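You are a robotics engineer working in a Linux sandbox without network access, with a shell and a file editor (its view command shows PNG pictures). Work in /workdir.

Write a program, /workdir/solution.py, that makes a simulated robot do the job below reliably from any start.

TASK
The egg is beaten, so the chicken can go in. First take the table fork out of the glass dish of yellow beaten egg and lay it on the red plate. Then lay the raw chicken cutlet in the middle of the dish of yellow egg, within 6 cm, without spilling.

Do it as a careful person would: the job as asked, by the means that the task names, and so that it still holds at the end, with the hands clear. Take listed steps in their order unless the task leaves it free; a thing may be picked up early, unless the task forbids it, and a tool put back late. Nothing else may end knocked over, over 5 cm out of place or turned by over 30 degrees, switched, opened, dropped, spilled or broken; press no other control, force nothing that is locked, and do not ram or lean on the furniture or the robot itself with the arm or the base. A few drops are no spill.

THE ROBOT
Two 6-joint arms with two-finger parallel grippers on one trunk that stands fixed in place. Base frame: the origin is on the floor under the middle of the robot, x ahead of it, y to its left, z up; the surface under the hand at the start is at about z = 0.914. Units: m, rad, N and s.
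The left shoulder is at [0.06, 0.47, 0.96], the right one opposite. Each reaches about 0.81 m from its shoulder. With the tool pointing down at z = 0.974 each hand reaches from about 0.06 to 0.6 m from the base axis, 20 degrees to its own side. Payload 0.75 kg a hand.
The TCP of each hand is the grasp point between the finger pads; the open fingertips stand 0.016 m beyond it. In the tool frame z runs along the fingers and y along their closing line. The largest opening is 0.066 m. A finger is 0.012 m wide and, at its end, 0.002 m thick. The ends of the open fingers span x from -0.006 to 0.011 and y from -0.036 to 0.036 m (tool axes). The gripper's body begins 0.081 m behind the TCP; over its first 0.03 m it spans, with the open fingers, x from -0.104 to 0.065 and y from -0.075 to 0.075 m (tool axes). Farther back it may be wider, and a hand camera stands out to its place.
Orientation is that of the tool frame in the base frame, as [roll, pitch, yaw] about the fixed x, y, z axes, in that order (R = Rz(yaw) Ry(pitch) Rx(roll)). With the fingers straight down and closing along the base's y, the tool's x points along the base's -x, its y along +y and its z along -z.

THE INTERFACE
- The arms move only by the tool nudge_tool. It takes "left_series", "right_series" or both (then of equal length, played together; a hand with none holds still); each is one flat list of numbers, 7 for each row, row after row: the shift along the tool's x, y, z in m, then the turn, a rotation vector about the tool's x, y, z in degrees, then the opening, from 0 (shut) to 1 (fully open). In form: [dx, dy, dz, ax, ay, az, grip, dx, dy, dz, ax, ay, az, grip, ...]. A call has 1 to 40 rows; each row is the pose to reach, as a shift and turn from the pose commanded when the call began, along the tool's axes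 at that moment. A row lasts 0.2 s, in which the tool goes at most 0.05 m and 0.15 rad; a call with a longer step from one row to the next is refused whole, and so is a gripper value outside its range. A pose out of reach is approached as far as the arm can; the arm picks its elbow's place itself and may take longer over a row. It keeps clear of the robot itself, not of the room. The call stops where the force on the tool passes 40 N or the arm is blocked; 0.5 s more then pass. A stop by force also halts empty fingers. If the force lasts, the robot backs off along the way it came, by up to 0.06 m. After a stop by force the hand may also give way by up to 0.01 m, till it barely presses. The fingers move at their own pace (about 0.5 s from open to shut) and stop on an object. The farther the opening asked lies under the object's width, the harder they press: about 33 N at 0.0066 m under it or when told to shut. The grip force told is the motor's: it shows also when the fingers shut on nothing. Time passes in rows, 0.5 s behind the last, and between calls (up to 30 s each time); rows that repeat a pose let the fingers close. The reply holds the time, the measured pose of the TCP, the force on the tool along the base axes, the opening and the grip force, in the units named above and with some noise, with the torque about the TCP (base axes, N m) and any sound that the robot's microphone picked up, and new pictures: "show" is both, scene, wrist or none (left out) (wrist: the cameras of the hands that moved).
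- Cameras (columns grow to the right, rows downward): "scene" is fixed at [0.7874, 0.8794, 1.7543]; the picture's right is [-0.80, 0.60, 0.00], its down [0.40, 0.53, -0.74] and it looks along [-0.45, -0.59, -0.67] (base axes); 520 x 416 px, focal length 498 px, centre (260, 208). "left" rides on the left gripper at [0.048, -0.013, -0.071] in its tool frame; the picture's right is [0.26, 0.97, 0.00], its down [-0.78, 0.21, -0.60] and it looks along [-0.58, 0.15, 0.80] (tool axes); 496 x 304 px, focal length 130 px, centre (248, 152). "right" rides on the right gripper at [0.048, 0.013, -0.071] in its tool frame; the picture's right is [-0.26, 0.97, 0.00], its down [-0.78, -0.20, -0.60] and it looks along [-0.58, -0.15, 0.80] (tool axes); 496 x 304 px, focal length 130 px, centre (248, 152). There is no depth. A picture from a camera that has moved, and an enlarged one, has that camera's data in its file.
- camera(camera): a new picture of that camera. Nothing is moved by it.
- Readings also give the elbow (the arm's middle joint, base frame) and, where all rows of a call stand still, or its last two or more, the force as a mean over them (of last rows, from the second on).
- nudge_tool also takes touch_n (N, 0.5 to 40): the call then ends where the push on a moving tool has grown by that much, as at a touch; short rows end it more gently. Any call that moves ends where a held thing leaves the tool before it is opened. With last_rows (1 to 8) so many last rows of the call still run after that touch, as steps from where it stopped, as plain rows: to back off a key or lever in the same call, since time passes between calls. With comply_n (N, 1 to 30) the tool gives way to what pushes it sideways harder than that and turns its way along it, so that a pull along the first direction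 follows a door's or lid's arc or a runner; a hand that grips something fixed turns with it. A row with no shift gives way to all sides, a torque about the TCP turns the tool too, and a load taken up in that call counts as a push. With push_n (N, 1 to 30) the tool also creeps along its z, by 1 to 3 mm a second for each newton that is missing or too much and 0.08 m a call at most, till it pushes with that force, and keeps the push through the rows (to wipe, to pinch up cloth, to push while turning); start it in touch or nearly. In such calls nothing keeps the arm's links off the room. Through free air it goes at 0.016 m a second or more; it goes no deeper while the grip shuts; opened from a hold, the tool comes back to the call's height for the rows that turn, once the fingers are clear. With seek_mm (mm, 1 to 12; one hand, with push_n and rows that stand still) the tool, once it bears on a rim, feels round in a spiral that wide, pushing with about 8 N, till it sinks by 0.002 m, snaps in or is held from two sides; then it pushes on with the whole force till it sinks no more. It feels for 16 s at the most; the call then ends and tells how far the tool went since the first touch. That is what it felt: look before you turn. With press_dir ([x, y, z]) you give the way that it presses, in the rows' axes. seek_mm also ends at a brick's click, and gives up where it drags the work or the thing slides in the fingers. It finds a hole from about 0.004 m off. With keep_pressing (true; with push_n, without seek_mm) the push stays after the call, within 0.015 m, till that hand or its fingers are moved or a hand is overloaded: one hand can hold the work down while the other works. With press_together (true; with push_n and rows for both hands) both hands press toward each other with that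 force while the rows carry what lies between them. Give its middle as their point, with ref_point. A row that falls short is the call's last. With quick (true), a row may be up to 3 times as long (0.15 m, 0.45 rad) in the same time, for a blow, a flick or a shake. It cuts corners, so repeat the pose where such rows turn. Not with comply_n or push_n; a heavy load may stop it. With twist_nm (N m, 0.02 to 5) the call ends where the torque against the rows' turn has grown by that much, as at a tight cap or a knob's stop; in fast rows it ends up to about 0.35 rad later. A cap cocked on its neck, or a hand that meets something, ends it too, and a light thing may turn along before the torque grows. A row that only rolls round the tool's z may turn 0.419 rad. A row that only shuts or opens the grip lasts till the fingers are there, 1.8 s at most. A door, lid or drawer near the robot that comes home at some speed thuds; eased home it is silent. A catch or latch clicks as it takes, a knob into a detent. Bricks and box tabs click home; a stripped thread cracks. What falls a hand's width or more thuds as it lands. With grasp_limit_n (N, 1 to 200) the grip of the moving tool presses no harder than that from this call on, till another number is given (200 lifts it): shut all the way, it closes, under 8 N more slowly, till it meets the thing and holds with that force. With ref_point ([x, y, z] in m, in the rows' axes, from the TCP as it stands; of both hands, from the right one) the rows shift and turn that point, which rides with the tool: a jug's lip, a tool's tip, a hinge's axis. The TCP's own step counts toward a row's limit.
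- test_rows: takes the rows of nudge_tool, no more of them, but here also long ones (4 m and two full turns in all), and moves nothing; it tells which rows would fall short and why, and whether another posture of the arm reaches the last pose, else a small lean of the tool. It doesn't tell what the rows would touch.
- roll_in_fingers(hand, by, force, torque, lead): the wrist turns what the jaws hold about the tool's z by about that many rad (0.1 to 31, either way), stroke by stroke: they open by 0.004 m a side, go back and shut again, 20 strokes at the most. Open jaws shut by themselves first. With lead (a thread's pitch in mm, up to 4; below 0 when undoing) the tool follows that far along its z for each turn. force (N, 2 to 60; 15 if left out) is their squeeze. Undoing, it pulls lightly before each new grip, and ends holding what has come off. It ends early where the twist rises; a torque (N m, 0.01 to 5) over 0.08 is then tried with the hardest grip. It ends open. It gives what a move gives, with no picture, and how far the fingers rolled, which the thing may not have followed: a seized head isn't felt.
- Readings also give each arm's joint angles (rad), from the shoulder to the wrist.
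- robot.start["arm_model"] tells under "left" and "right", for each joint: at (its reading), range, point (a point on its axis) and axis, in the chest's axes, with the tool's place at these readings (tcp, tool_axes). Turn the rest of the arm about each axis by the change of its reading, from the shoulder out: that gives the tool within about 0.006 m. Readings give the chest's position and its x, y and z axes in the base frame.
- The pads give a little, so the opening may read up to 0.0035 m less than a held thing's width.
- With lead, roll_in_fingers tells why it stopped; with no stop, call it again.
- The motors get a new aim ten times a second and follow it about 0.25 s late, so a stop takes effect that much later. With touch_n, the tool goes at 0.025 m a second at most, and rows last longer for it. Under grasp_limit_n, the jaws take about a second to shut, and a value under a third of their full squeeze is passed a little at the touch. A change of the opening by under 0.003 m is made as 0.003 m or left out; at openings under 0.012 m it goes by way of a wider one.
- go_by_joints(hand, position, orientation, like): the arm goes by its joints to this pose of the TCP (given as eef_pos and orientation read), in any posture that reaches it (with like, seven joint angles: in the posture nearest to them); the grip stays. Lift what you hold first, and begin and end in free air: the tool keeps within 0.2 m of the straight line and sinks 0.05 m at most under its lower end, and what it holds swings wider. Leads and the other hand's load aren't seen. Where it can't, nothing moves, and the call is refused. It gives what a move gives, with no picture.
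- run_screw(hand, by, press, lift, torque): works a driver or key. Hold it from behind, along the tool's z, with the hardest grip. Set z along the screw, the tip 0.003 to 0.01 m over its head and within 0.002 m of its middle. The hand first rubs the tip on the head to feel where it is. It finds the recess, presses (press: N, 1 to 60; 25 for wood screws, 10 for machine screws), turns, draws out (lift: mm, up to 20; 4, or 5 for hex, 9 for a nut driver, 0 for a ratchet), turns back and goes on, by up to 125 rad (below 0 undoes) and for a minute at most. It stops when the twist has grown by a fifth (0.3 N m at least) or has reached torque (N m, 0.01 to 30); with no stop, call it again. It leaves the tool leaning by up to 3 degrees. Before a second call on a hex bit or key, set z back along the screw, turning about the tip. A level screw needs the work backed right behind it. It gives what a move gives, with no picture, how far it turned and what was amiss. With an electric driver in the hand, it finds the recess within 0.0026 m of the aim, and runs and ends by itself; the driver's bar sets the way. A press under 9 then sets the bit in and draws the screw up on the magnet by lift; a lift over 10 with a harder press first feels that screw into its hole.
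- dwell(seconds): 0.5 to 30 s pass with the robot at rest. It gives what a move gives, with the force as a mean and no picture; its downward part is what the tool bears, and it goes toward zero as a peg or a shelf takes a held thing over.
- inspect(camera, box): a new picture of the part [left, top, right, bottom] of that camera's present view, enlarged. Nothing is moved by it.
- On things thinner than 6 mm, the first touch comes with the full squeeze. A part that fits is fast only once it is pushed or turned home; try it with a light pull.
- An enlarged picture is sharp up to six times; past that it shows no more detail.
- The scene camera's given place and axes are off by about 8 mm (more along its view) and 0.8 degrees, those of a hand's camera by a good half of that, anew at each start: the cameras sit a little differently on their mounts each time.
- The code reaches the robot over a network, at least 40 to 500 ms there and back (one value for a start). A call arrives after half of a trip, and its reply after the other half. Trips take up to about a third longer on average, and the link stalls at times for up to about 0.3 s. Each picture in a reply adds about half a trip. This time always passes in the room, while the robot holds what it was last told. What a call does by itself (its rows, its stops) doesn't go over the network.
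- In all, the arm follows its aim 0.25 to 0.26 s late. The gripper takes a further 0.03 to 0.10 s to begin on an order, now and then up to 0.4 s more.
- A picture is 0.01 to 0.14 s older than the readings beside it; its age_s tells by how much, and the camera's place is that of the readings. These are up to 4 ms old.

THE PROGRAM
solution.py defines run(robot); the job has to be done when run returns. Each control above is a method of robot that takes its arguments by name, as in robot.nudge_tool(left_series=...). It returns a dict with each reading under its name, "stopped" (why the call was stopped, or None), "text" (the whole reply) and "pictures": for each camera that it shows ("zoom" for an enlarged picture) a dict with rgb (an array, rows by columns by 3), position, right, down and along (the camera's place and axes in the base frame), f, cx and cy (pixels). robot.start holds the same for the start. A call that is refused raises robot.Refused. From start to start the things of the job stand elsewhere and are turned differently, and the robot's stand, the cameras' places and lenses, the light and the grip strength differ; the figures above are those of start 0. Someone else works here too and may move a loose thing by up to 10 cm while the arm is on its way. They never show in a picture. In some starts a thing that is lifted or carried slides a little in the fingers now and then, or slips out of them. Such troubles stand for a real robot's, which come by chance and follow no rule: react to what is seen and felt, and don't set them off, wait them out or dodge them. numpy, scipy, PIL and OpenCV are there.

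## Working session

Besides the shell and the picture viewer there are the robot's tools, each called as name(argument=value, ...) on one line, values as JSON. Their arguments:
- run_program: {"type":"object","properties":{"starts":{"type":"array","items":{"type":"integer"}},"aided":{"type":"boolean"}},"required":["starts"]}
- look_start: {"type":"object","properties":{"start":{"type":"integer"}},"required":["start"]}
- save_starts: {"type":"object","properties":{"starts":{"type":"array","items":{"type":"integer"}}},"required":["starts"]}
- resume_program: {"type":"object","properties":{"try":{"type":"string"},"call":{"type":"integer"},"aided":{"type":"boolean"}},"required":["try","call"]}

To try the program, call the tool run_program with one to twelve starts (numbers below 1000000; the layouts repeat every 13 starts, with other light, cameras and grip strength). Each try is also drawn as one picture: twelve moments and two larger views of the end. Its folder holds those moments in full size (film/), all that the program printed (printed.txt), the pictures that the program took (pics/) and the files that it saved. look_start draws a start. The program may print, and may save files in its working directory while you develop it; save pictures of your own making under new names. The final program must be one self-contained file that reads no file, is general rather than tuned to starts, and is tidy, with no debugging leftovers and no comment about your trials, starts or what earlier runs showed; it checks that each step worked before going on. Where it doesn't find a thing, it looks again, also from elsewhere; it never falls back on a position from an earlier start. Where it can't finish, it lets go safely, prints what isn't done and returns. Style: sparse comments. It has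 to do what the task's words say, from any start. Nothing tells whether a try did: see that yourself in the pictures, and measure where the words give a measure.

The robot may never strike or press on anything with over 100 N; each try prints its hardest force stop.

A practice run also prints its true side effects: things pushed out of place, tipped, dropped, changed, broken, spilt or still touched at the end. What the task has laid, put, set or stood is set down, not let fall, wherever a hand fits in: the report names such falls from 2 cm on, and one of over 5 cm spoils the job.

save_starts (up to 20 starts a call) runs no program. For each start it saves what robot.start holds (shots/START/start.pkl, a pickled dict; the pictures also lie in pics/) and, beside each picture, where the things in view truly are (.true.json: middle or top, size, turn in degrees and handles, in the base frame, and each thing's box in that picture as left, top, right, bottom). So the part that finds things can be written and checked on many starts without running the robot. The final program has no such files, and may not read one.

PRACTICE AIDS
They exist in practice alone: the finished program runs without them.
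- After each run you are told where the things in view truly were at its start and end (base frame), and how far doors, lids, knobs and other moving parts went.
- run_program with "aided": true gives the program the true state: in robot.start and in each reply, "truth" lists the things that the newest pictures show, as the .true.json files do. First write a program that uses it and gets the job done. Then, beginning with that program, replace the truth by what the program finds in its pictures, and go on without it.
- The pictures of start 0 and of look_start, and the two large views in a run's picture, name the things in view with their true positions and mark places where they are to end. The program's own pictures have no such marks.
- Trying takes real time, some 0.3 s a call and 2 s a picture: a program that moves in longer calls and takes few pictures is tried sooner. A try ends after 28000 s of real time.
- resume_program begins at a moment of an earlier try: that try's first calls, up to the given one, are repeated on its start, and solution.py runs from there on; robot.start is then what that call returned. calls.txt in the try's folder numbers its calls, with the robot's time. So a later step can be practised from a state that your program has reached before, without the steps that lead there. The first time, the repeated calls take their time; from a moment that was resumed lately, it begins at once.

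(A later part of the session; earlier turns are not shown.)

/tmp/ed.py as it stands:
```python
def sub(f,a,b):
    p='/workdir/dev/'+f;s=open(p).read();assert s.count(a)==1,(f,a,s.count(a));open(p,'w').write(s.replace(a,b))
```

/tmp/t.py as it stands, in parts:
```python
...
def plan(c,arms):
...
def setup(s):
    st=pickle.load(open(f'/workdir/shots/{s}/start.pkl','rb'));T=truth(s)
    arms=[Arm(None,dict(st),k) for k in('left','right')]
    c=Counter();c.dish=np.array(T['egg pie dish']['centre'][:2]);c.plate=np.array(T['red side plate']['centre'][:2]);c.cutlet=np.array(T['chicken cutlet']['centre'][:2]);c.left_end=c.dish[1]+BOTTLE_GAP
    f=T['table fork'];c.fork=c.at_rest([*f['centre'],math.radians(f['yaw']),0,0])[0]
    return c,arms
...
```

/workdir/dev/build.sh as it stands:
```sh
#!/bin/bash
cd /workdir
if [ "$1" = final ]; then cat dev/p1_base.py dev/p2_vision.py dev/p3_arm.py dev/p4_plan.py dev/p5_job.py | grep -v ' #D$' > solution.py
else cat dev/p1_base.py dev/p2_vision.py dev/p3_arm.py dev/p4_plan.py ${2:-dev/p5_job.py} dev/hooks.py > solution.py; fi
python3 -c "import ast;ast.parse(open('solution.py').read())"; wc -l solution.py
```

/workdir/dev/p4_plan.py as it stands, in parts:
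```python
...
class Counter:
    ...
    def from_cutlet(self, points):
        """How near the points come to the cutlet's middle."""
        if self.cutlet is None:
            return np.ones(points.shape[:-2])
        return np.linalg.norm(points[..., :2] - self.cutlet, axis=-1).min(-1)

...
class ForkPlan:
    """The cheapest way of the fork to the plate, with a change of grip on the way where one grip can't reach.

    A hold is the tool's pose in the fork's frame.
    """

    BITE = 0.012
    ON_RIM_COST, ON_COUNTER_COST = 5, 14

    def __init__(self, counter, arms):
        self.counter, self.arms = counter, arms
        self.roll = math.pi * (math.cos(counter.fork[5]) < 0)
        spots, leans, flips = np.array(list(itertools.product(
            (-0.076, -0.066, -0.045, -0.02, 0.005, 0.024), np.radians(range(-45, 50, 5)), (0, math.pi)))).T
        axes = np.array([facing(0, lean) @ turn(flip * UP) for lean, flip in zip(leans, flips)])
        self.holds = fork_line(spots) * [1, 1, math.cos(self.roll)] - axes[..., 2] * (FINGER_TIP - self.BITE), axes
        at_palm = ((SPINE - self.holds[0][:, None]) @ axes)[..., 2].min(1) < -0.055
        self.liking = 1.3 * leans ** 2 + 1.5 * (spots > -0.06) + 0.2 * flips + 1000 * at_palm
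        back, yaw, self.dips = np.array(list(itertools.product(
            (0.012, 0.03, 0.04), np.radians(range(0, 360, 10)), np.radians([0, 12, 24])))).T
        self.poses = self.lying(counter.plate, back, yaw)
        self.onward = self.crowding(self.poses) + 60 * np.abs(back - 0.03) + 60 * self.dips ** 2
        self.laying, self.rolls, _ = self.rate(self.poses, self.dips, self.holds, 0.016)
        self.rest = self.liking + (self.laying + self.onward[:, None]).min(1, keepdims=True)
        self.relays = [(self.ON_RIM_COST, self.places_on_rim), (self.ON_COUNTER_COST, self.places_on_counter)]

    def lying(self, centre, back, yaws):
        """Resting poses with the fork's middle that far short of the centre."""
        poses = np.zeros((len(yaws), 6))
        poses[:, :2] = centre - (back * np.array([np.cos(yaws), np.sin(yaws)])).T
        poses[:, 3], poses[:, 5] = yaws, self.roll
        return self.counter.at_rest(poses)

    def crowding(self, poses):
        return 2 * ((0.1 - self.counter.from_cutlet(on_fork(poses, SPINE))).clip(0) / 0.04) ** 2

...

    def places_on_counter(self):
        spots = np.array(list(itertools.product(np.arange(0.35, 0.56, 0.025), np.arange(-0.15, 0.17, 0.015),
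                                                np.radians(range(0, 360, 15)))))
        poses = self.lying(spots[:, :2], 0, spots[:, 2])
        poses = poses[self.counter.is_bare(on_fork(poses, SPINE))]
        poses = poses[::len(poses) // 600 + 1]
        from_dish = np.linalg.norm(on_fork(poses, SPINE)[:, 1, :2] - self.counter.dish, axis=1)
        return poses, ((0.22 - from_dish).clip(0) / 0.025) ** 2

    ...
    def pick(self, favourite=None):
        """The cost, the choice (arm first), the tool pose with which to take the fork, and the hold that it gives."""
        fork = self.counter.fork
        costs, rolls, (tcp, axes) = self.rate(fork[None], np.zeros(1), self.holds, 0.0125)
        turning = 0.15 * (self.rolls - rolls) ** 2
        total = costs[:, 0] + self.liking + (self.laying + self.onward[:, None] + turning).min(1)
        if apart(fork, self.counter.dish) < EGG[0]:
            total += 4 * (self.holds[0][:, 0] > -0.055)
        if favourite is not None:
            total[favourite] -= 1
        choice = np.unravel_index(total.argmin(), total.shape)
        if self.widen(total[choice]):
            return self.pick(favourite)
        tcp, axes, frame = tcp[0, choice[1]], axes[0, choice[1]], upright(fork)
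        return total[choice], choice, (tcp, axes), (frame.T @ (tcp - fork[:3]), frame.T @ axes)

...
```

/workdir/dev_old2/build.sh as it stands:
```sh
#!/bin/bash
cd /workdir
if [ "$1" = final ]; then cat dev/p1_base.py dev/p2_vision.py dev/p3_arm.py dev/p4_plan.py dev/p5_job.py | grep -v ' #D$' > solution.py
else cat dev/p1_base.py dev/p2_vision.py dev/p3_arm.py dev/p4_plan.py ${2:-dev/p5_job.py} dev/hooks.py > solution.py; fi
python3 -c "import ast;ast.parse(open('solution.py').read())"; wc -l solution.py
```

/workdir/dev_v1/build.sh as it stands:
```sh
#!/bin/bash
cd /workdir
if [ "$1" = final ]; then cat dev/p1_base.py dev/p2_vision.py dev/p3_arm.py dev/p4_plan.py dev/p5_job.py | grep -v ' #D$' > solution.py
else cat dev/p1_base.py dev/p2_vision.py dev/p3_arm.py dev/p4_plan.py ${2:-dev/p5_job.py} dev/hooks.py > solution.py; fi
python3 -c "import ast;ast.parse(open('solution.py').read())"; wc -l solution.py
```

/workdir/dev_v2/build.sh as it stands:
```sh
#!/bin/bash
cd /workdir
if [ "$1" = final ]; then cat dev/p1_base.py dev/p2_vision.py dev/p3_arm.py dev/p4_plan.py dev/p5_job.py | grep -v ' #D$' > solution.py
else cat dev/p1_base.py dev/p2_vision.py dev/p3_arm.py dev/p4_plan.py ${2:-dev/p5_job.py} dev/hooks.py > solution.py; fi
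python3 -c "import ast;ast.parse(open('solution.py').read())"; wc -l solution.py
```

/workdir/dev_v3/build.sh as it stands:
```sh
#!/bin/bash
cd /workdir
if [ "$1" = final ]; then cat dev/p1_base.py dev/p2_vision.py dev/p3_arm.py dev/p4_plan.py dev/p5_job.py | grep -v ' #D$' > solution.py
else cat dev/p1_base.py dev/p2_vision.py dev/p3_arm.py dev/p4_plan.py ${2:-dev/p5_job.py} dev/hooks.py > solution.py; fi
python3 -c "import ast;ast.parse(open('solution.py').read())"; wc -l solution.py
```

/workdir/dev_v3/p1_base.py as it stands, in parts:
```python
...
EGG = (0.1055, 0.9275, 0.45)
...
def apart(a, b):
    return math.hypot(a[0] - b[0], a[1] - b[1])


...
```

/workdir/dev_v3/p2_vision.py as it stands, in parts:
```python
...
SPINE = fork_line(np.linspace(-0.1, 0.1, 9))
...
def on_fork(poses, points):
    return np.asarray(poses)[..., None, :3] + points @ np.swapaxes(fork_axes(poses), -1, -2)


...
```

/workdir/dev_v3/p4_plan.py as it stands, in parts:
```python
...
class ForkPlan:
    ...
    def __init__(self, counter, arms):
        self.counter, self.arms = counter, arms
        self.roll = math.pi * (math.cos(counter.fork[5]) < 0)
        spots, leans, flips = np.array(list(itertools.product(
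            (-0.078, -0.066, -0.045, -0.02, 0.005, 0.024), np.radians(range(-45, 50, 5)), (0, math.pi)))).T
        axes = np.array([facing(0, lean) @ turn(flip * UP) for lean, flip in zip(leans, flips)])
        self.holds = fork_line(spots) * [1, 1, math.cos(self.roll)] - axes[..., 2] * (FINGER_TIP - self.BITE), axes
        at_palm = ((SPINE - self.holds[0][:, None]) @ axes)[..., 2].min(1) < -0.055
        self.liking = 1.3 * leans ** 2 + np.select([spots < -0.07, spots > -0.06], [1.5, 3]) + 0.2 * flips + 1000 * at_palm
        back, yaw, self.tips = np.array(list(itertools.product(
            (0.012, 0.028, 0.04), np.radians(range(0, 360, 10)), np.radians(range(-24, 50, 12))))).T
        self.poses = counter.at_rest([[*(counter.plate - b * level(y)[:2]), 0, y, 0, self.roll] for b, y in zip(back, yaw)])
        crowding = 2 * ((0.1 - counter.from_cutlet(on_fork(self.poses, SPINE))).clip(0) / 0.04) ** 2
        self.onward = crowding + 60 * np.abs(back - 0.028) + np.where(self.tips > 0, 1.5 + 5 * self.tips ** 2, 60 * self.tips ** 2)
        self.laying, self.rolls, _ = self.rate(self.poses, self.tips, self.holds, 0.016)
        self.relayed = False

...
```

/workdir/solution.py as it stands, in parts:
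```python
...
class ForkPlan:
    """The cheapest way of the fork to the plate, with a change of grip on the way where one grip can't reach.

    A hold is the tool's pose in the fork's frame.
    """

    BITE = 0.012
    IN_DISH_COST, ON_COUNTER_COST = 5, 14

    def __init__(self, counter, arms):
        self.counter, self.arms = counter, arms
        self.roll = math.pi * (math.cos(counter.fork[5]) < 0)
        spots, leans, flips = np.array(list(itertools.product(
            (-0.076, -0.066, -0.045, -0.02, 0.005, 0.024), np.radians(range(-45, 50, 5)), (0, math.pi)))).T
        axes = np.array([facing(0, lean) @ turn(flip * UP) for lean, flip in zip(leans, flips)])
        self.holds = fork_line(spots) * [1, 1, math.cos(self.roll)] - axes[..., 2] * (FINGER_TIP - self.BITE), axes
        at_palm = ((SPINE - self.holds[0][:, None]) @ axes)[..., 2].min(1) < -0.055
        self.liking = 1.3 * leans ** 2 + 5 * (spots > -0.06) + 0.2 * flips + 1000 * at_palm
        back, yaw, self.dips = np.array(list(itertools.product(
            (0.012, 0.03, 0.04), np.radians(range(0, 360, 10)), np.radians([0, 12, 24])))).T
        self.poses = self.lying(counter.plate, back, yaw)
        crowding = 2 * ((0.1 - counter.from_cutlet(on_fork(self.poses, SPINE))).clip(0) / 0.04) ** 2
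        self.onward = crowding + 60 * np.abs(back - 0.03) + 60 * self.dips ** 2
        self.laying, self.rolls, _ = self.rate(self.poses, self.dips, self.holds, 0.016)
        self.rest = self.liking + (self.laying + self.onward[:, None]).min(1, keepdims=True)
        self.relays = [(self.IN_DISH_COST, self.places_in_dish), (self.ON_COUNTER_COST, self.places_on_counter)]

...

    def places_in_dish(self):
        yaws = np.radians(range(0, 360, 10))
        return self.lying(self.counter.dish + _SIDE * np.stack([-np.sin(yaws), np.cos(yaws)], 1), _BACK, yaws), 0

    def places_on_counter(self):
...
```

```bash
cd /workdir; export OMP_NUM_THREADS=1 OPENBLAS_NUM_THREADS=1; python3 - <<'E'
exec(open('/tmp/ed.py').read())
p='/workdir/dev/p4_plan.py';s=open(p).read()
a=s.index('    def crowding(self, poses):');b=s.index('    def places_on_counter')
s=s[:a]+'''    def places_in_dish(self):
        return self.lying(self.counter.dish, 0.092, np.radians(range(0, 360, 10))), 0

'''+s[b:]
open(p,'w').write(s)
sub('p4_plan.py',"ON_RIM_COST, ON_COUNTER_COST = 5, 14","IN_DISH_COST, ON_COUNTER_COST = 5, 14")
sub('p4_plan.py',"(self.ON_RIM_COST, self.places_on_rim)","(self.IN_DISH_COST, self.places_in_dish)")
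sub('p4_plan.py',"""        self.onward = self.crowding(self.poses) + 60""","""        crowding = 2 * ((0.1 - counter.from_cutlet(on_fork(self.poses, SPINE))).clip(0) / 0.04) ** 2
        self.onward = crowding + 60""")
sub('p4_plan.py',"1.5 * (spots > -0.06)","5 * (spots > -0.06)")
sub('p4_plan.py',"""        if apart(fork, self.counter.dish) < EGG[0]:
            total += 4 * (self.holds[0][:, 0] > -0.055)
""","")
E
bash dev/exp1.sh 0.04 0.072 -0.002; python3 - <<'E'
exec(open('/tmp/t.py').read().split("if __name__")[0])
for side,back in ((0.04,0.072),(0,0.078)):
    def f(self):
        yaws=np.radians(range(0,360,10));return self.lying(self.counter.dish+side*np.stack([-np.sin(yaws),np.cos(yaws)],1),back,yaws),0
    ForkPlan.places_in_dish=f
    for s in (0,5,10,11): print(s,plan(*setup(s))[1])
E
```

```text
0  | l 7.2 s -0.075 z -1 b -15 f0 st 0.2 roll 2.6 -> [0.44 0.29] yaw 230 off 0.467 tip 0 lean 33 st 0.0 cut 0.27 0.8s | l 2.2 s -0.079 z -2 b 45 f0 st 0.2 roll 2.2 -> [ 0.48 -0.14] yaw 290 off 0.030 tip 0 lean 43 st 0.6 cut 0.09 0.5s
5  | l 7.3 s -0.075 z -1 b -15 f0 st 0.2 roll 2.6 -> [0.48 0.37] yaw 270 off 0.449 tip 0 lean 33 st 0.0 cut 0.29 0.6s | l 1.9 s -0.078 z -1 b 30 f0 st 0.0 roll 1.7 -> [ 0.51 -0.05] yaw 290 off 0.030 tip 0 lean 28 st 0.7 cut 0.08 0.5s
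10  | l 6.6 s -0.075 z -1 b -15 f0 st 0.0 roll 1.9 -> [0.4  0.39] yaw 330 off 0.495 tip 0 lean 33 st 0.0 cut 0.35 0.6s | l 1.1 s -0.079 z -2 b 40 f0 st 0.0 roll 0.6 -> [ 0.54 -0.05] yaw 300 off 0.030 tip 0 lean 38 st 0.3 cut 0.09 0.5s
11  | l 7.5 s -0.075 z -1 b -15 f0 st 0.1 roll 2.2 -> [0.36 0.29] yaw 330 off 0.471 tip 0 lean 33 st 0.0 cut 0.30 0.5s | l 1.7 s -0.079 z -2 b 45 f0 st 0.1 roll -0.0 -> [ 0.49 -0.13] yaw 290 off 0.030 tip 0 lean 43 st 0.7 cut 0.10 0.5s
0  | l 7.2 s -0.075 z -1 b -15 f0 st 0.2 roll 2.6 -> [0.43 0.32] yaw 220 off 0.489 tip 0 lean 33 st 0.0 cut 0.31 0.5s | l 2.3 s -0.079 z -2 b 45 f0 st 0.2 roll 2.3 -> [ 0.48 -0.14] yaw 290 off 0.030 tip 0 lean 43 st 0.6 cut 0.09 0.4s
5  | l 7.2 s -0.065 z -1 b -20 f0 st 0.1 roll 2.5 -> [0.38 0.35] yaw 320 off 0.447 tip 0 lean 38 st 0.0 cut 0.30 0.6s | l 1.2 s -0.079 z -2 b 45 f0 st 0.1 roll 0.8 -> [ 0.52 -0.04] yaw 280 off 0.030 tip 0 lean 43 st 0.3 cut 0.10 0.4s
10  | l 6.6 s -0.075 z -1 b -15 f0 st 0.0 roll 1.9 -> [0.38 0.37] yaw 320 off 0.482 tip 0 lean 33 st 0.0 cut 0.32 0.5s | l 1.2 s -0.079 z -2 b 40 f0 st 0.0 roll 0.8 -> [ 0.54 -0.05] yaw 300 off 0.030 tip 0 lean 38 st 0.3 cut 0.09 0.5s
11  | l 7.4 s -0.065 z -1 b -20 f0 st 0.0 roll 2.1 -> [0.35 0.27] yaw 320 off 0.457 tip 0 lean 38 st 0.1 cut 0.26 0.7s | l 1.6 s -0.079 z -2 b 45 f0 st 0.1 roll 0.2 -> [ 0.49 -0.13] yaw 290 off 0.030 tip 0 lean 43 st 0.7 cut 0.10 0.5s
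```

run_program(starts=[117,122,127,141], aided=true)

```text
start 117: the program ran to its end; ended at 77 s after 37 calls; force stops 0; side effects: none; picture: runs/029_start117/film.png
truly, at the start (base frame, m): table fork middle [0.438, 0.202, 0.963], turned 165.0 degrees; red side plate middle [0.49, -0.17, 0.928], turned -107.0 degrees; chicken cutlet middle [0.357, -0.05, 0.921]; egg pie dish middle [0.367, 0.265, 0.94], turned -161.0 degrees; nozzle cap middle [0.336, 0.552, 1.096], turned -80.0 degrees; oil squeeze bottle middle [0.336, 0.552, 1.0], turned -80.0 degrees; nozzle cap middle [0.395, 0.56, 1.041], turned -80.0 degrees; vinegar squeeze bottle middle [0.395, 0.56, 0.972], turned -80.0 degrees; lid middle [0.354, 0.626, 1.109], turned -90.0 degrees; olive oil bottle middle [0.354, 0.626, 1.015], turned -90.0 degrees
truly, at the end (base frame, m): table fork middle [0.432, 0.281, 0.956], turned -131.0 degrees; red side plate middle [0.49, -0.17, 0.928], turned -107.0 degrees; chicken cutlet middle [0.357, -0.05, 0.921]; egg pie dish middle [0.367, 0.265, 0.94], turned -161.0 degrees; nozzle cap middle [0.336, 0.552, 1.096], turned -80.0 degrees; nozzle cap middle [0.395, 0.56, 1.041], turned -80.0 degrees; oil squeeze bottle middle [0.336, 0.552, 1.0], turned -80.0 degrees; vinegar squeeze bottle middle [0.395, 0.56, 0.972], turned -80.0 degrees; lid middle [0.354, 0.626, 1.109], turned -90.0 degrees; olive oil bottle middle [0.354, 0.626, 1.015], turned -90.0 degrees; utensil unit top drawer middle [0.443, 0.459, 0.73], slid to 0.0 (shut 0.0, open 0.46)
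truly, parts that move: utensil unit top drawer slides from 0 (shut) to 460 (open) mm: 0 at the start, 0 to 0 on the way, 0 at the end
held back 0.071 side 0.043 z 0.963 tilt 21
free back 0.055 side 0.039 z 0.956 tilt 17
later back 0.055 side 0.039 z 0.956 tilt 17
fork err [ 0.0066  0.0016 -0.002 ] [3.986  0.292  0.0014] -2.2863813201125716

start 122: the program ran to its end; ended at 74 s after 42 calls; force stops 0; side effects: none; picture: runs/029_start122/film.png
truly, at the start (base frame, m): table fork middle [0.524, 0.251, 0.963], turned 175.0 degrees; red side plate middle [0.523, -0.074, 0.928], turned -127.0 degrees; chicken cutlet middle [0.407, 0.0, 0.921]; egg pie dish middle [0.444, 0.301, 0.94], turned -151.0 degrees; nozzle cap middle [0.386, 0.602, 1.096], turned -80.0 degrees; oil squeeze bottle middle [0.386, 0.602, 1.0], turned -80.0 degrees
truly, at the end (base frame, m): table fork middle [0.415, 0.355, 0.955], turned -31.0 degrees; red side plate middle [0.523, -0.074, 0.928], turned -127.0 degrees; chicken cutlet middle [0.407, 0.0, 0.921]; egg pie dish middle [0.444, 0.301, 0.94], turned -151.0 degrees; nozzle cap middle [0.386, 0.602, 1.096], turned -80.0 degrees; oil squeeze bottle middle [0.386, 0.602, 1.0], turned -80.0 degrees; vinegar squeeze bottle middle [0.445, 0.61, 0.972], turned -80.0 degrees; lid middle [0.404, 0.676, 1.109], turned -90.0 degrees; olive oil bottle middle [0.404, 0.676, 1.015], turned -90.0 degrees; cayenne jar lid middle [0.609, 0.566, 1.014], turned -38.0 degrees; cayenne pepper jar middle [0.609, 0.566, 0.966], turned -38.0 degrees; utensil unit top drawer middle [0.493, 0.509, 0.73], slid to 0.0 (shut 0.0, open 0.46)
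truly, parts that move: utensil unit top drawer slides from 0 (shut) to 460 (open) mm: 0 at the start, 0 to 0 on the way, 0 at the end
held back 0.068 side 0.032 z 0.963 tilt 24
free back 0.053 side 0.031 z 0.955 tilt 16
later back 0.053 side 0.031 z 0.955 tilt 16
fork err [ 0.003   0.0024 -0.0031] [ 5.7688  0.2915 -0.0285] -0.5410520681182421

start 127: the program ran to its end; ended at 75 s after 41 calls; force stops 0; side effects: none; picture: runs/029_start127/film.png
truly, at the start (base frame, m): table fork middle [0.53, 0.344, 0.963], turned -140.0 degrees; red side plate middle [0.555, -0.075, 0.928], turned -49.0 degrees; chicken cutlet middle [0.407, 0.0, 0.921]; egg pie dish middle [0.438, 0.323, 0.94], turned -107.0 degrees; nozzle cap middle [0.386, 0.602, 1.096], turned -80.0 degrees; oil squeeze bottle middle [0.386, 0.602, 1.0], turned -80.0 degrees; nozzle cap middle [0.445, 0.61, 1.041], turned -80.0 degrees
truly, at the end (base frame, m): table fork middle [0.406, 0.39, 0.957], turned -26.0 degrees; red side plate middle [0.555, -0.075, 0.928], turned -49.0 degrees; chicken cutlet middle [0.407, 0.0, 0.921]; egg pie dish middle [0.438, 0.323, 0.94], turned -107.0 degrees; nozzle cap middle [0.386, 0.602, 1.096], turned -80.0 degrees; oil squeeze bottle middle [0.386, 0.602, 1.0], turned -80.0 degrees; nozzle cap middle [0.445, 0.61, 1.041], turned -80.0 degrees; olive oil bottle middle [0.404, 0.676, 1.015], turned -90.0 degrees; utensil unit top drawer middle [0.493, 0.509, 0.73], slid to 0.0 (shut 0.0, open 0.46)
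truly, parts that move: utensil unit top drawer slides from 0 (shut) to 460 (open) mm: 0 at the start, 0 to 0 on the way, 0 at the end
held back 0.068 side 0.047 z 0.963 tilt 13
free back 0.058 side 0.046 z 0.957 tilt 17
later back 0.058 side 0.046 z 0.957 tilt 17
fork err [-0.0025 -0.003  -0.0015] [5.7899 0.3224 0.0975] -0.4537856055185257

start 141: the program ran to its end; ended at 96 s after 43 calls; force stops 0; side effects: none; picture: runs/029_start141/film.png
truly, at the start (base frame, m): table fork middle [0.495, 0.185, 0.963], turned -173.0 degrees; red side plate middle [0.503, -0.162, 0.928], turned 12.0 degrees; chicken cutlet middle [0.357, -0.05, 0.921]; egg pie dish middle [0.406, 0.217, 0.94], turned -139.0 degrees; nozzle cap middle [0.336, 0.552, 1.096], turned -80.0 degrees; oil squeeze bottle middle [0.336, 0.552, 1.0], turned -80.0 degrees; nozzle cap middle [0.395, 0.56, 1.041], turned -80.0 degrees; vinegar squeeze bottle middle [0.395, 0.56, 0.972], turned -80.0 degrees; cayenne jar lid middle [0.559, 0.516, 1.014], turned -38.0 degrees; lid middle [0.354, 0.626, 1.109], turned -90.0 degrees
truly, at the end (base frame, m): table fork middle [0.347, 0.251, 0.956], turned 1.0 degrees; red side plate middle [0.503, -0.162, 0.928], turned 12.0 degrees; chicken cutlet middle [0.357, -0.05, 0.921]; egg pie dish middle [0.406, 0.217, 0.94], turned -139.0 degrees; nozzle cap middle [0.336, 0.552, 1.096], turned -80.0 degrees; nozzle cap middle [0.395, 0.56, 1.041], turned -80.0 degrees; oil squeeze bottle middle [0.336, 0.552, 1.0], turned -80.0 degrees; vinegar squeeze bottle middle [0.395, 0.56, 0.972], turned -80.0 degrees; lid middle [0.354, 0.626, 1.109], turned -90.0 degrees; cayenne jar lid middle [0.559, 0.516, 1.014], turned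 -38.0 degrees; olive oil bottle middle [0.354, 0.626, 1.015], turned -90.0 degrees; cayenne pepper jar middle [0.559, 0.516, 0.966], turned -38.0 degrees
truly, parts that move: utensil unit top drawer slides from 0 (shut) to 460 (open) mm: 0 at the start, 0 to 0 on the way, 0 at the end
held back 0.071 side 0.038 z 0.960 tilt 20
free back 0.058 side 0.035 z 0.956 tilt 17
later back 0.058 side 0.035 z 0.956 tilt 17
fork err [-0.0038 -0.0071 -0.0015] [0.0182 0.2968 0.1063] 0.017453292519943295
```

```bash
cd /workdir; bash dev/exp1.sh 0.0 0.078 -0.002
```

```text
(no output)
```

run_program(starts=[117,122,127,141], aided=true)

```text
start 117: the program ran to its end; ended at 76 s after 37 calls; force stops 0; side effects: none; picture: runs/030_start117/film.png
truly, at the start (base frame, m): table fork middle [0.438, 0.202, 0.963], turned 165.0 degrees; red side plate middle [0.49, -0.17, 0.928], turned -107.0 degrees; chicken cutlet middle [0.357, -0.05, 0.921]; egg pie dish middle [0.367, 0.265, 0.94], turned -161.0 degrees; nozzle cap middle [0.336, 0.552, 1.096], turned -80.0 degrees; oil squeeze bottle middle [0.336, 0.552, 1.0], turned -80.0 degrees; nozzle cap middle [0.395, 0.56, 1.041], turned -80.0 degrees; vinegar squeeze bottle middle [0.395, 0.56, 0.972], turned -80.0 degrees; lid middle [0.354, 0.626, 1.109], turned -90.0 degrees; olive oil bottle middle [0.354, 0.626, 1.015], turned -90.0 degrees
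truly, at the end (base frame, m): table fork middle [0.408, 0.293, 0.954], turned -143.0 degrees; red side plate middle [0.49, -0.17, 0.928], turned -107.0 degrees; chicken cutlet middle [0.357, -0.05, 0.921]; egg pie dish middle [0.367, 0.265, 0.94], turned -161.0 degrees; nozzle cap middle [0.336, 0.552, 1.096], turned -80.0 degrees; nozzle cap middle [0.395, 0.56, 1.041], turned -80.0 degrees; oil squeeze bottle middle [0.336, 0.552, 1.0], turned -80.0 degrees; vinegar squeeze bottle middle [0.395, 0.56, 0.972], turned -80.0 degrees; lid middle [0.354, 0.626, 1.109], turned -90.0 degrees; olive oil bottle middle [0.354, 0.626, 1.015], turned -90.0 degrees; utensil unit top drawer middle [0.443, 0.459, 0.73], slid to 0.0 (shut 0.0, open 0.46)
truly, parts that move: utensil unit top drawer slides from 0 (shut) to 460 (open) mm: 0 at the start, 0 to 0 on the way, 0 at the end
held back 0.076 side 0.003 z 0.960 tilt 20
free back 0.050 side 0.002 z 0.954 tilt 15
later back 0.050 side 0.002 z 0.954 tilt 15
fork err [ 0.0061  0.0028 -0.0027] [ 3.7757  0.263  -0.0464] -2.4958208303518914

start 122: the program crashed; ended at 60 s after 25 calls; force stops 0; side effects: fork is still touched; picture: runs/030_start122/film.png
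truly, at the start (base frame, m): table fork middle [0.524, 0.251, 0.963], turned 175.0 degrees; red side plate middle [0.523, -0.074, 0.928], turned -127.0 degrees; chicken cutlet middle [0.407, 0.0, 0.921]; egg pie dish middle [0.444, 0.301, 0.94], turned -151.0 degrees; nozzle cap middle [0.386, 0.602, 1.096], turned -80.0 degrees; oil squeeze bottle middle [0.386, 0.602, 1.0], turned -80.0 degrees
truly, at the end (base frame, m): table fork middle [0.522, 0.253, 0.966], turned 176.0 degrees; red side plate middle [0.523, -0.074, 0.928], turned -127.0 degrees; chicken cutlet middle [0.407, 0.0, 0.921]; egg pie dish middle [0.444, 0.301, 0.94], turned -151.0 degrees; cornstarch pie dish middle [0.831, 0.056, 0.936], turned -90.0 degrees; cayenne pepper jar middle [0.609, 0.566, 0.966], turned -38.0 degrees; cayenne jar lid middle [0.609, 0.566, 1.014], turned -38.0 degrees; small glass bowl middle [0.9, 0.35, 0.933], turned -90.0 degrees; utensil unit top drawer middle [0.493, 0.509, 0.73], slid to 0.0 (shut 0.0, open 0.46); vinegar squeeze bottle middle [0.445, 0.61, 0.972], turned -80.0 degrees; oil squeeze bottle middle [0.386, 0.602, 1.0], turned -80.0 degrees; nozzle cap middle [0.386, 0.602, 1.096], turned -80.0 degrees; breadcrumb pie dish middle [0.8, 0.623, 0.933], turned -90.0 degrees
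truly, parts that move: utensil unit top drawer slides from 0 (shut) to 460 (open) mm: 0 at the start, 0 to 0 on the way, 0 at the end
Traceback (most recent call last):
  File "solution.py", line 1342, in run
    try: _run(_Spy(robot))
         ~~~~^^^^^^^^^^^^^
  File "solution.py", line 1373, in _run
    job.step()
    ~~~~~~~~^^
  File "solution.py", line 1289, in step
    self.lay_fork(*self.take_fork())
    ~~~~~~~~~~~~~^^^^^^^^^^^^^^^^^^^
  File "solution.py", line 1162, in lay_fork
    hold = self.after_slide(arm, hold, trail)
  File "solution.py", line 1148, in after_slide
    self.check_grip(arm, "fork")
    ~~~~~~~~~~~~~~~^^^^^^^^^^^^^
  File "solution.py", line 1114, in check_grip
    raise Trouble(f"the {name} is not between the fingers")
<run_path>.Trouble: the fork is not between the fingers

start 127: the program ran to its end; ended at 73 s after 38 calls; force stops 0; side effects: none; picture: runs/030_start127/film.png
truly, at the start (base frame, m): table fork middle [0.53, 0.344, 0.963], turned -140.0 degrees; red side plate middle [0.555, -0.075, 0.928], turned -49.0 degrees; chicken cutlet middle [0.407, 0.0, 0.921]; egg pie dish middle [0.438, 0.323, 0.94], turned -107.0 degrees; nozzle cap middle [0.386, 0.602, 1.096], turned -80.0 degrees; oil squeeze bottle middle [0.386, 0.602, 1.0], turned -80.0 degrees; nozzle cap middle [0.445, 0.61, 1.041], turned -80.0 degrees
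truly, at the end (base frame, m): table fork middle [0.401, 0.358, 0.954], turned -37.0 degrees; red side plate middle [0.555, -0.075, 0.928], turned -49.0 degrees; chicken cutlet middle [0.407, 0.0, 0.921]; egg pie dish middle [0.438, 0.323, 0.94], turned -107.0 degrees; nozzle cap middle [0.386, 0.602, 1.096], turned -80.0 degrees; oil squeeze bottle middle [0.386, 0.602, 1.0], turned -80.0 degrees; nozzle cap middle [0.445, 0.61, 1.041], turned -80.0 degrees; olive oil bottle middle [0.404, 0.676, 1.015], turned -90.0 degrees; utensil unit top drawer middle [0.493, 0.509, 0.73], slid to 0.0 (shut 0.0, open 0.46)
truly, parts that move: utensil unit top drawer slides from 0 (shut) to 460 (open) mm: 0 at the start, 0 to 0 on the way, 0 at the end
held back 0.076 side 0.005 z 0.961 tilt 16
free back 0.051 side 0.006 z 0.954 tilt 15
later back 0.051 side 0.006 z 0.954 tilt 15
fork err [-0.0046 -0.0025 -0.0013] [ 5.5947  0.2895 -0.0187] -0.6457718232379019

start 141: the program ran to its end; ended at 92 s after 42 calls; force stops 0; side effects: none; picture: runs/030_start141/film.png
truly, at the start (base frame, m): table fork middle [0.495, 0.185, 0.963], turned -173.0 degrees; red side plate middle [0.503, -0.162, 0.928], turned 12.0 degrees; chicken cutlet middle [0.357, -0.05, 0.921]; egg pie dish middle [0.406, 0.217, 0.94], turned -139.0 degrees; nozzle cap middle [0.336, 0.552, 1.096], turned -80.0 degrees; oil squeeze bottle middle [0.336, 0.552, 1.0], turned -80.0 degrees; nozzle cap middle [0.395, 0.56, 1.041], turned -80.0 degrees; vinegar squeeze bottle middle [0.395, 0.56, 0.972], turned -80.0 degrees; cayenne jar lid middle [0.559, 0.516, 1.014], turned -38.0 degrees; lid middle [0.354, 0.626, 1.109], turned -90.0 degrees
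truly, at the end (base frame, m): table fork middle [0.356, 0.227, 0.954], turned -9.0 degrees; red side plate middle [0.503, -0.162, 0.928], turned 12.0 degrees; chicken cutlet middle [0.357, -0.05, 0.921]; egg pie dish middle [0.406, 0.217, 0.94], turned -139.0 degrees; nozzle cap middle [0.336, 0.552, 1.096], turned -80.0 degrees; oil squeeze bottle middle [0.336, 0.552, 1.0], turned -80.0 degrees; nozzle cap middle [0.395, 0.56, 1.041], turned -80.0 degrees; vinegar squeeze bottle middle [0.395, 0.56, 0.972], turned -80.0 degrees; lid middle [0.354, 0.626, 1.109], turned -90.0 degrees; cayenne jar lid middle [0.559, 0.516, 1.014], turned -38.0 degrees; olive oil bottle middle [0.354, 0.626, 1.015], turned -90.0 degrees; cayenne pepper jar middle [0.559, 0.516, 0.966], turned -38.0 degrees
truly, parts that move: utensil unit top drawer slides from 0 (shut) to 460 (open) mm: 0 at the start, 0 to 0 on the way, 0 at the end
held back 0.074 side 0.000 z 0.961 tilt 21
free back 0.051 side 0.002 z 0.954 tilt 15
later back 0.051 side 0.002 z 0.954 tilt 15
fork err [-0.0007 -0.0039 -0.0024] [6.1314 0.283  0.0899] -0.15707963267948966
```

```bash
cd /workdir; tail -5 runs/030_start122/dbg.txt | cut -c1-170; bash dev/exp1.sh 0.06 0.062 -0.002
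```

```text
[14 32s] at grasp [0.5825 0.2406 0.9833] [0.5813 0.239  0.9807] | fork [0.524, 0.251, 0.963] 3.054 21 F [3.0, -0.8, 6.1]
[15 34s] shut 0.0112 | fork [0.524, 0.25, 0.963] 3.054 21
[18 38s] lay [0.3907 0.3477 0.9583 5.5851 0.3165 0.    ] dip 0 7.0
[20 46s] slid_fork 0.0 29.1 leg 6 | fork [0.435, 0.311, 1.018] -1.676 89
[25 60s] back_fork 0.0 | fork [0.522, 0.253, 0.966] 3.072 86
```

run_program(starts=[117,127,141], aided=true)

```text
start 117: the program ran to its end; ended at 78 s after 38 calls; force stops 0; side effects: none; picture: runs/031_start117/film.png
truly, at the start (base frame, m): table fork middle [0.438, 0.202, 0.963], turned 165.0 degrees; red side plate middle [0.49, -0.17, 0.928], turned -107.0 degrees; chicken cutlet middle [0.357, -0.05, 0.921]; egg pie dish middle [0.367, 0.265, 0.94], turned -161.0 degrees; nozzle cap middle [0.336, 0.552, 1.096], turned -80.0 degrees; oil squeeze bottle middle [0.336, 0.552, 1.0], turned -80.0 degrees; nozzle cap middle [0.395, 0.56, 1.041], turned -80.0 degrees; vinegar squeeze bottle middle [0.395, 0.56, 0.972], turned -80.0 degrees; lid middle [0.354, 0.626, 1.109], turned -90.0 degrees; olive oil bottle middle [0.354, 0.626, 1.015], turned -90.0 degrees
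truly, at the end (base frame, m): table fork middle [0.425, 0.267, 0.953], turned -118.0 degrees; red side plate middle [0.49, -0.17, 0.928], turned -107.0 degrees; chicken cutlet middle [0.357, -0.05, 0.921]; egg pie dish middle [0.367, 0.265, 0.94], turned -161.0 degrees; nozzle cap middle [0.336, 0.552, 1.096], turned -80.0 degrees; nozzle cap middle [0.395, 0.56, 1.041], turned -80.0 degrees; oil squeeze bottle middle [0.336, 0.552, 1.0], turned -80.0 degrees; vinegar squeeze bottle middle [0.395, 0.56, 0.972], turned -80.0 degrees; lid middle [0.354, 0.626, 1.109], turned -90.0 degrees; olive oil bottle middle [0.354, 0.626, 1.015], turned -90.0 degrees; utensil unit top drawer middle [0.443, 0.459, 0.73], slid to 0.0 (shut 0.0, open 0.46)
truly, parts that move: utensil unit top drawer slides from 0 (shut) to 460 (open) mm: 0 at the start, 0 to 0 on the way, 0 at the end
held back 0.062 side 0.064 z 0.963 tilt 21
free back 0.029 side 0.050 z 0.953 tilt 15
later back 0.029 side 0.050 z 0.953 tilt 15
fork err [ 0.0061  0.0021 -0.0035] [ 4.2164  0.2605 -0.0138] -2.059488517353309

start 127: the program ran to its end; ended at 74 s after 38 calls; force stops 0; side effects: none; picture: runs/031_start127/film.png
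truly, at the start (base frame, m): table fork middle [0.53, 0.344, 0.963], turned -140.0 degrees; red side plate middle [0.555, -0.075, 0.928], turned -49.0 degrees; chicken cutlet middle [0.407, 0.0, 0.921]; egg pie dish middle [0.438, 0.323, 0.94], turned -107.0 degrees; nozzle cap middle [0.386, 0.602, 1.096], turned -80.0 degrees; oil squeeze bottle middle [0.386, 0.602, 1.0], turned -80.0 degrees; nozzle cap middle [0.445, 0.61, 1.041], turned -80.0 degrees
truly, at the end (base frame, m): table fork middle [0.49, 0.351, 0.952], turned -82.0 degrees; red side plate middle [0.555, -0.075, 0.928], turned -49.0 degrees; chicken cutlet middle [0.407, 0.0, 0.921]; egg pie dish middle [0.438, 0.323, 0.94], turned -107.0 degrees; nozzle cap middle [0.386, 0.602, 1.096], turned -80.0 degrees; nozzle cap middle [0.445, 0.61, 1.041], turned -80.0 degrees; oil squeeze bottle middle [0.386, 0.602, 1.0], turned -80.0 degrees; olive oil bottle middle [0.404, 0.676, 1.015], turned -90.0 degrees; utensil unit top drawer middle [0.493, 0.509, 0.73], slid to 0.0 (shut 0.0, open 0.46)
truly, parts that move: utensil unit top drawer slides from 0 (shut) to 460 (open) mm: 0 at the start, 0 to 0 on the way, 0 at the end
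held back 0.059 side 0.066 z 0.965 tilt 12
free back 0.020 side 0.055 z 0.952 tilt 16
later back 0.020 side 0.055 z 0.952 tilt 16
fork err [ 0.0034  0.0098 -0.0014] [4.8074 0.2606 0.0846] -1.4311699866353502

start 141: the program ran to its end; ended at 96 s after 46 calls; force stops 0; side effects: none; picture: runs/031_start141/film.png
truly, at the start (base frame, m): table fork middle [0.495, 0.185, 0.963], turned -173.0 degrees; red side plate middle [0.503, -0.162, 0.928], turned 12.0 degrees; chicken cutlet middle [0.357, -0.05, 0.921]; egg pie dish middle [0.406, 0.217, 0.94], turned -139.0 degrees; nozzle cap middle [0.336, 0.552, 1.096], turned -80.0 degrees; oil squeeze bottle middle [0.336, 0.552, 1.0], turned -80.0 degrees; nozzle cap middle [0.395, 0.56, 1.041], turned -80.0 degrees; vinegar squeeze bottle middle [0.395, 0.56, 0.972], turned -80.0 degrees; cayenne jar lid middle [0.559, 0.516, 1.014], turned -38.0 degrees; lid middle [0.354, 0.626, 1.109], turned -90.0 degrees
truly, at the end (base frame, m): table fork middle [0.359, 0.27, 0.956], turned 1.0 degrees; red side plate middle [0.503, -0.162, 0.928], turned 12.0 degrees; chicken cutlet middle [0.357, -0.05, 0.921]; egg pie dish middle [0.406, 0.217, 0.94], turned -139.0 degrees; nozzle cap middle [0.336, 0.552, 1.096], turned -80.0 degrees; oil squeeze bottle middle [0.336, 0.552, 1.0], turned -80.0 degrees; nozzle cap middle [0.395, 0.56, 1.041], turned -80.0 degrees; vinegar squeeze bottle middle [0.395, 0.56, 0.972], turned -80.0 degrees; lid middle [0.354, 0.626, 1.109], turned -90.0 degrees; olive oil bottle middle [0.354, 0.626, 1.015], turned -90.0 degrees; cayenne jar lid middle [0.559, 0.516, 1.014], turned -38.0 degrees; cayenne pepper jar middle [0.559, 0.516, 0.966], turned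 -38.0 degrees
truly, parts that move: utensil unit top drawer slides from 0 (shut) to 460 (open) mm: 0 at the start, 0 to 0 on the way, 0 at the end
held back 0.060 side 0.058 z 0.960 tilt 20
free back 0.046 side 0.054 z 0.956 tilt 17
later back 0.046 side 0.054 z 0.956 tilt 17
fork err [-0.0011 -0.0026 -0.0023] [0.0259 0.2962 0.1684] 0.017453292519943295
```

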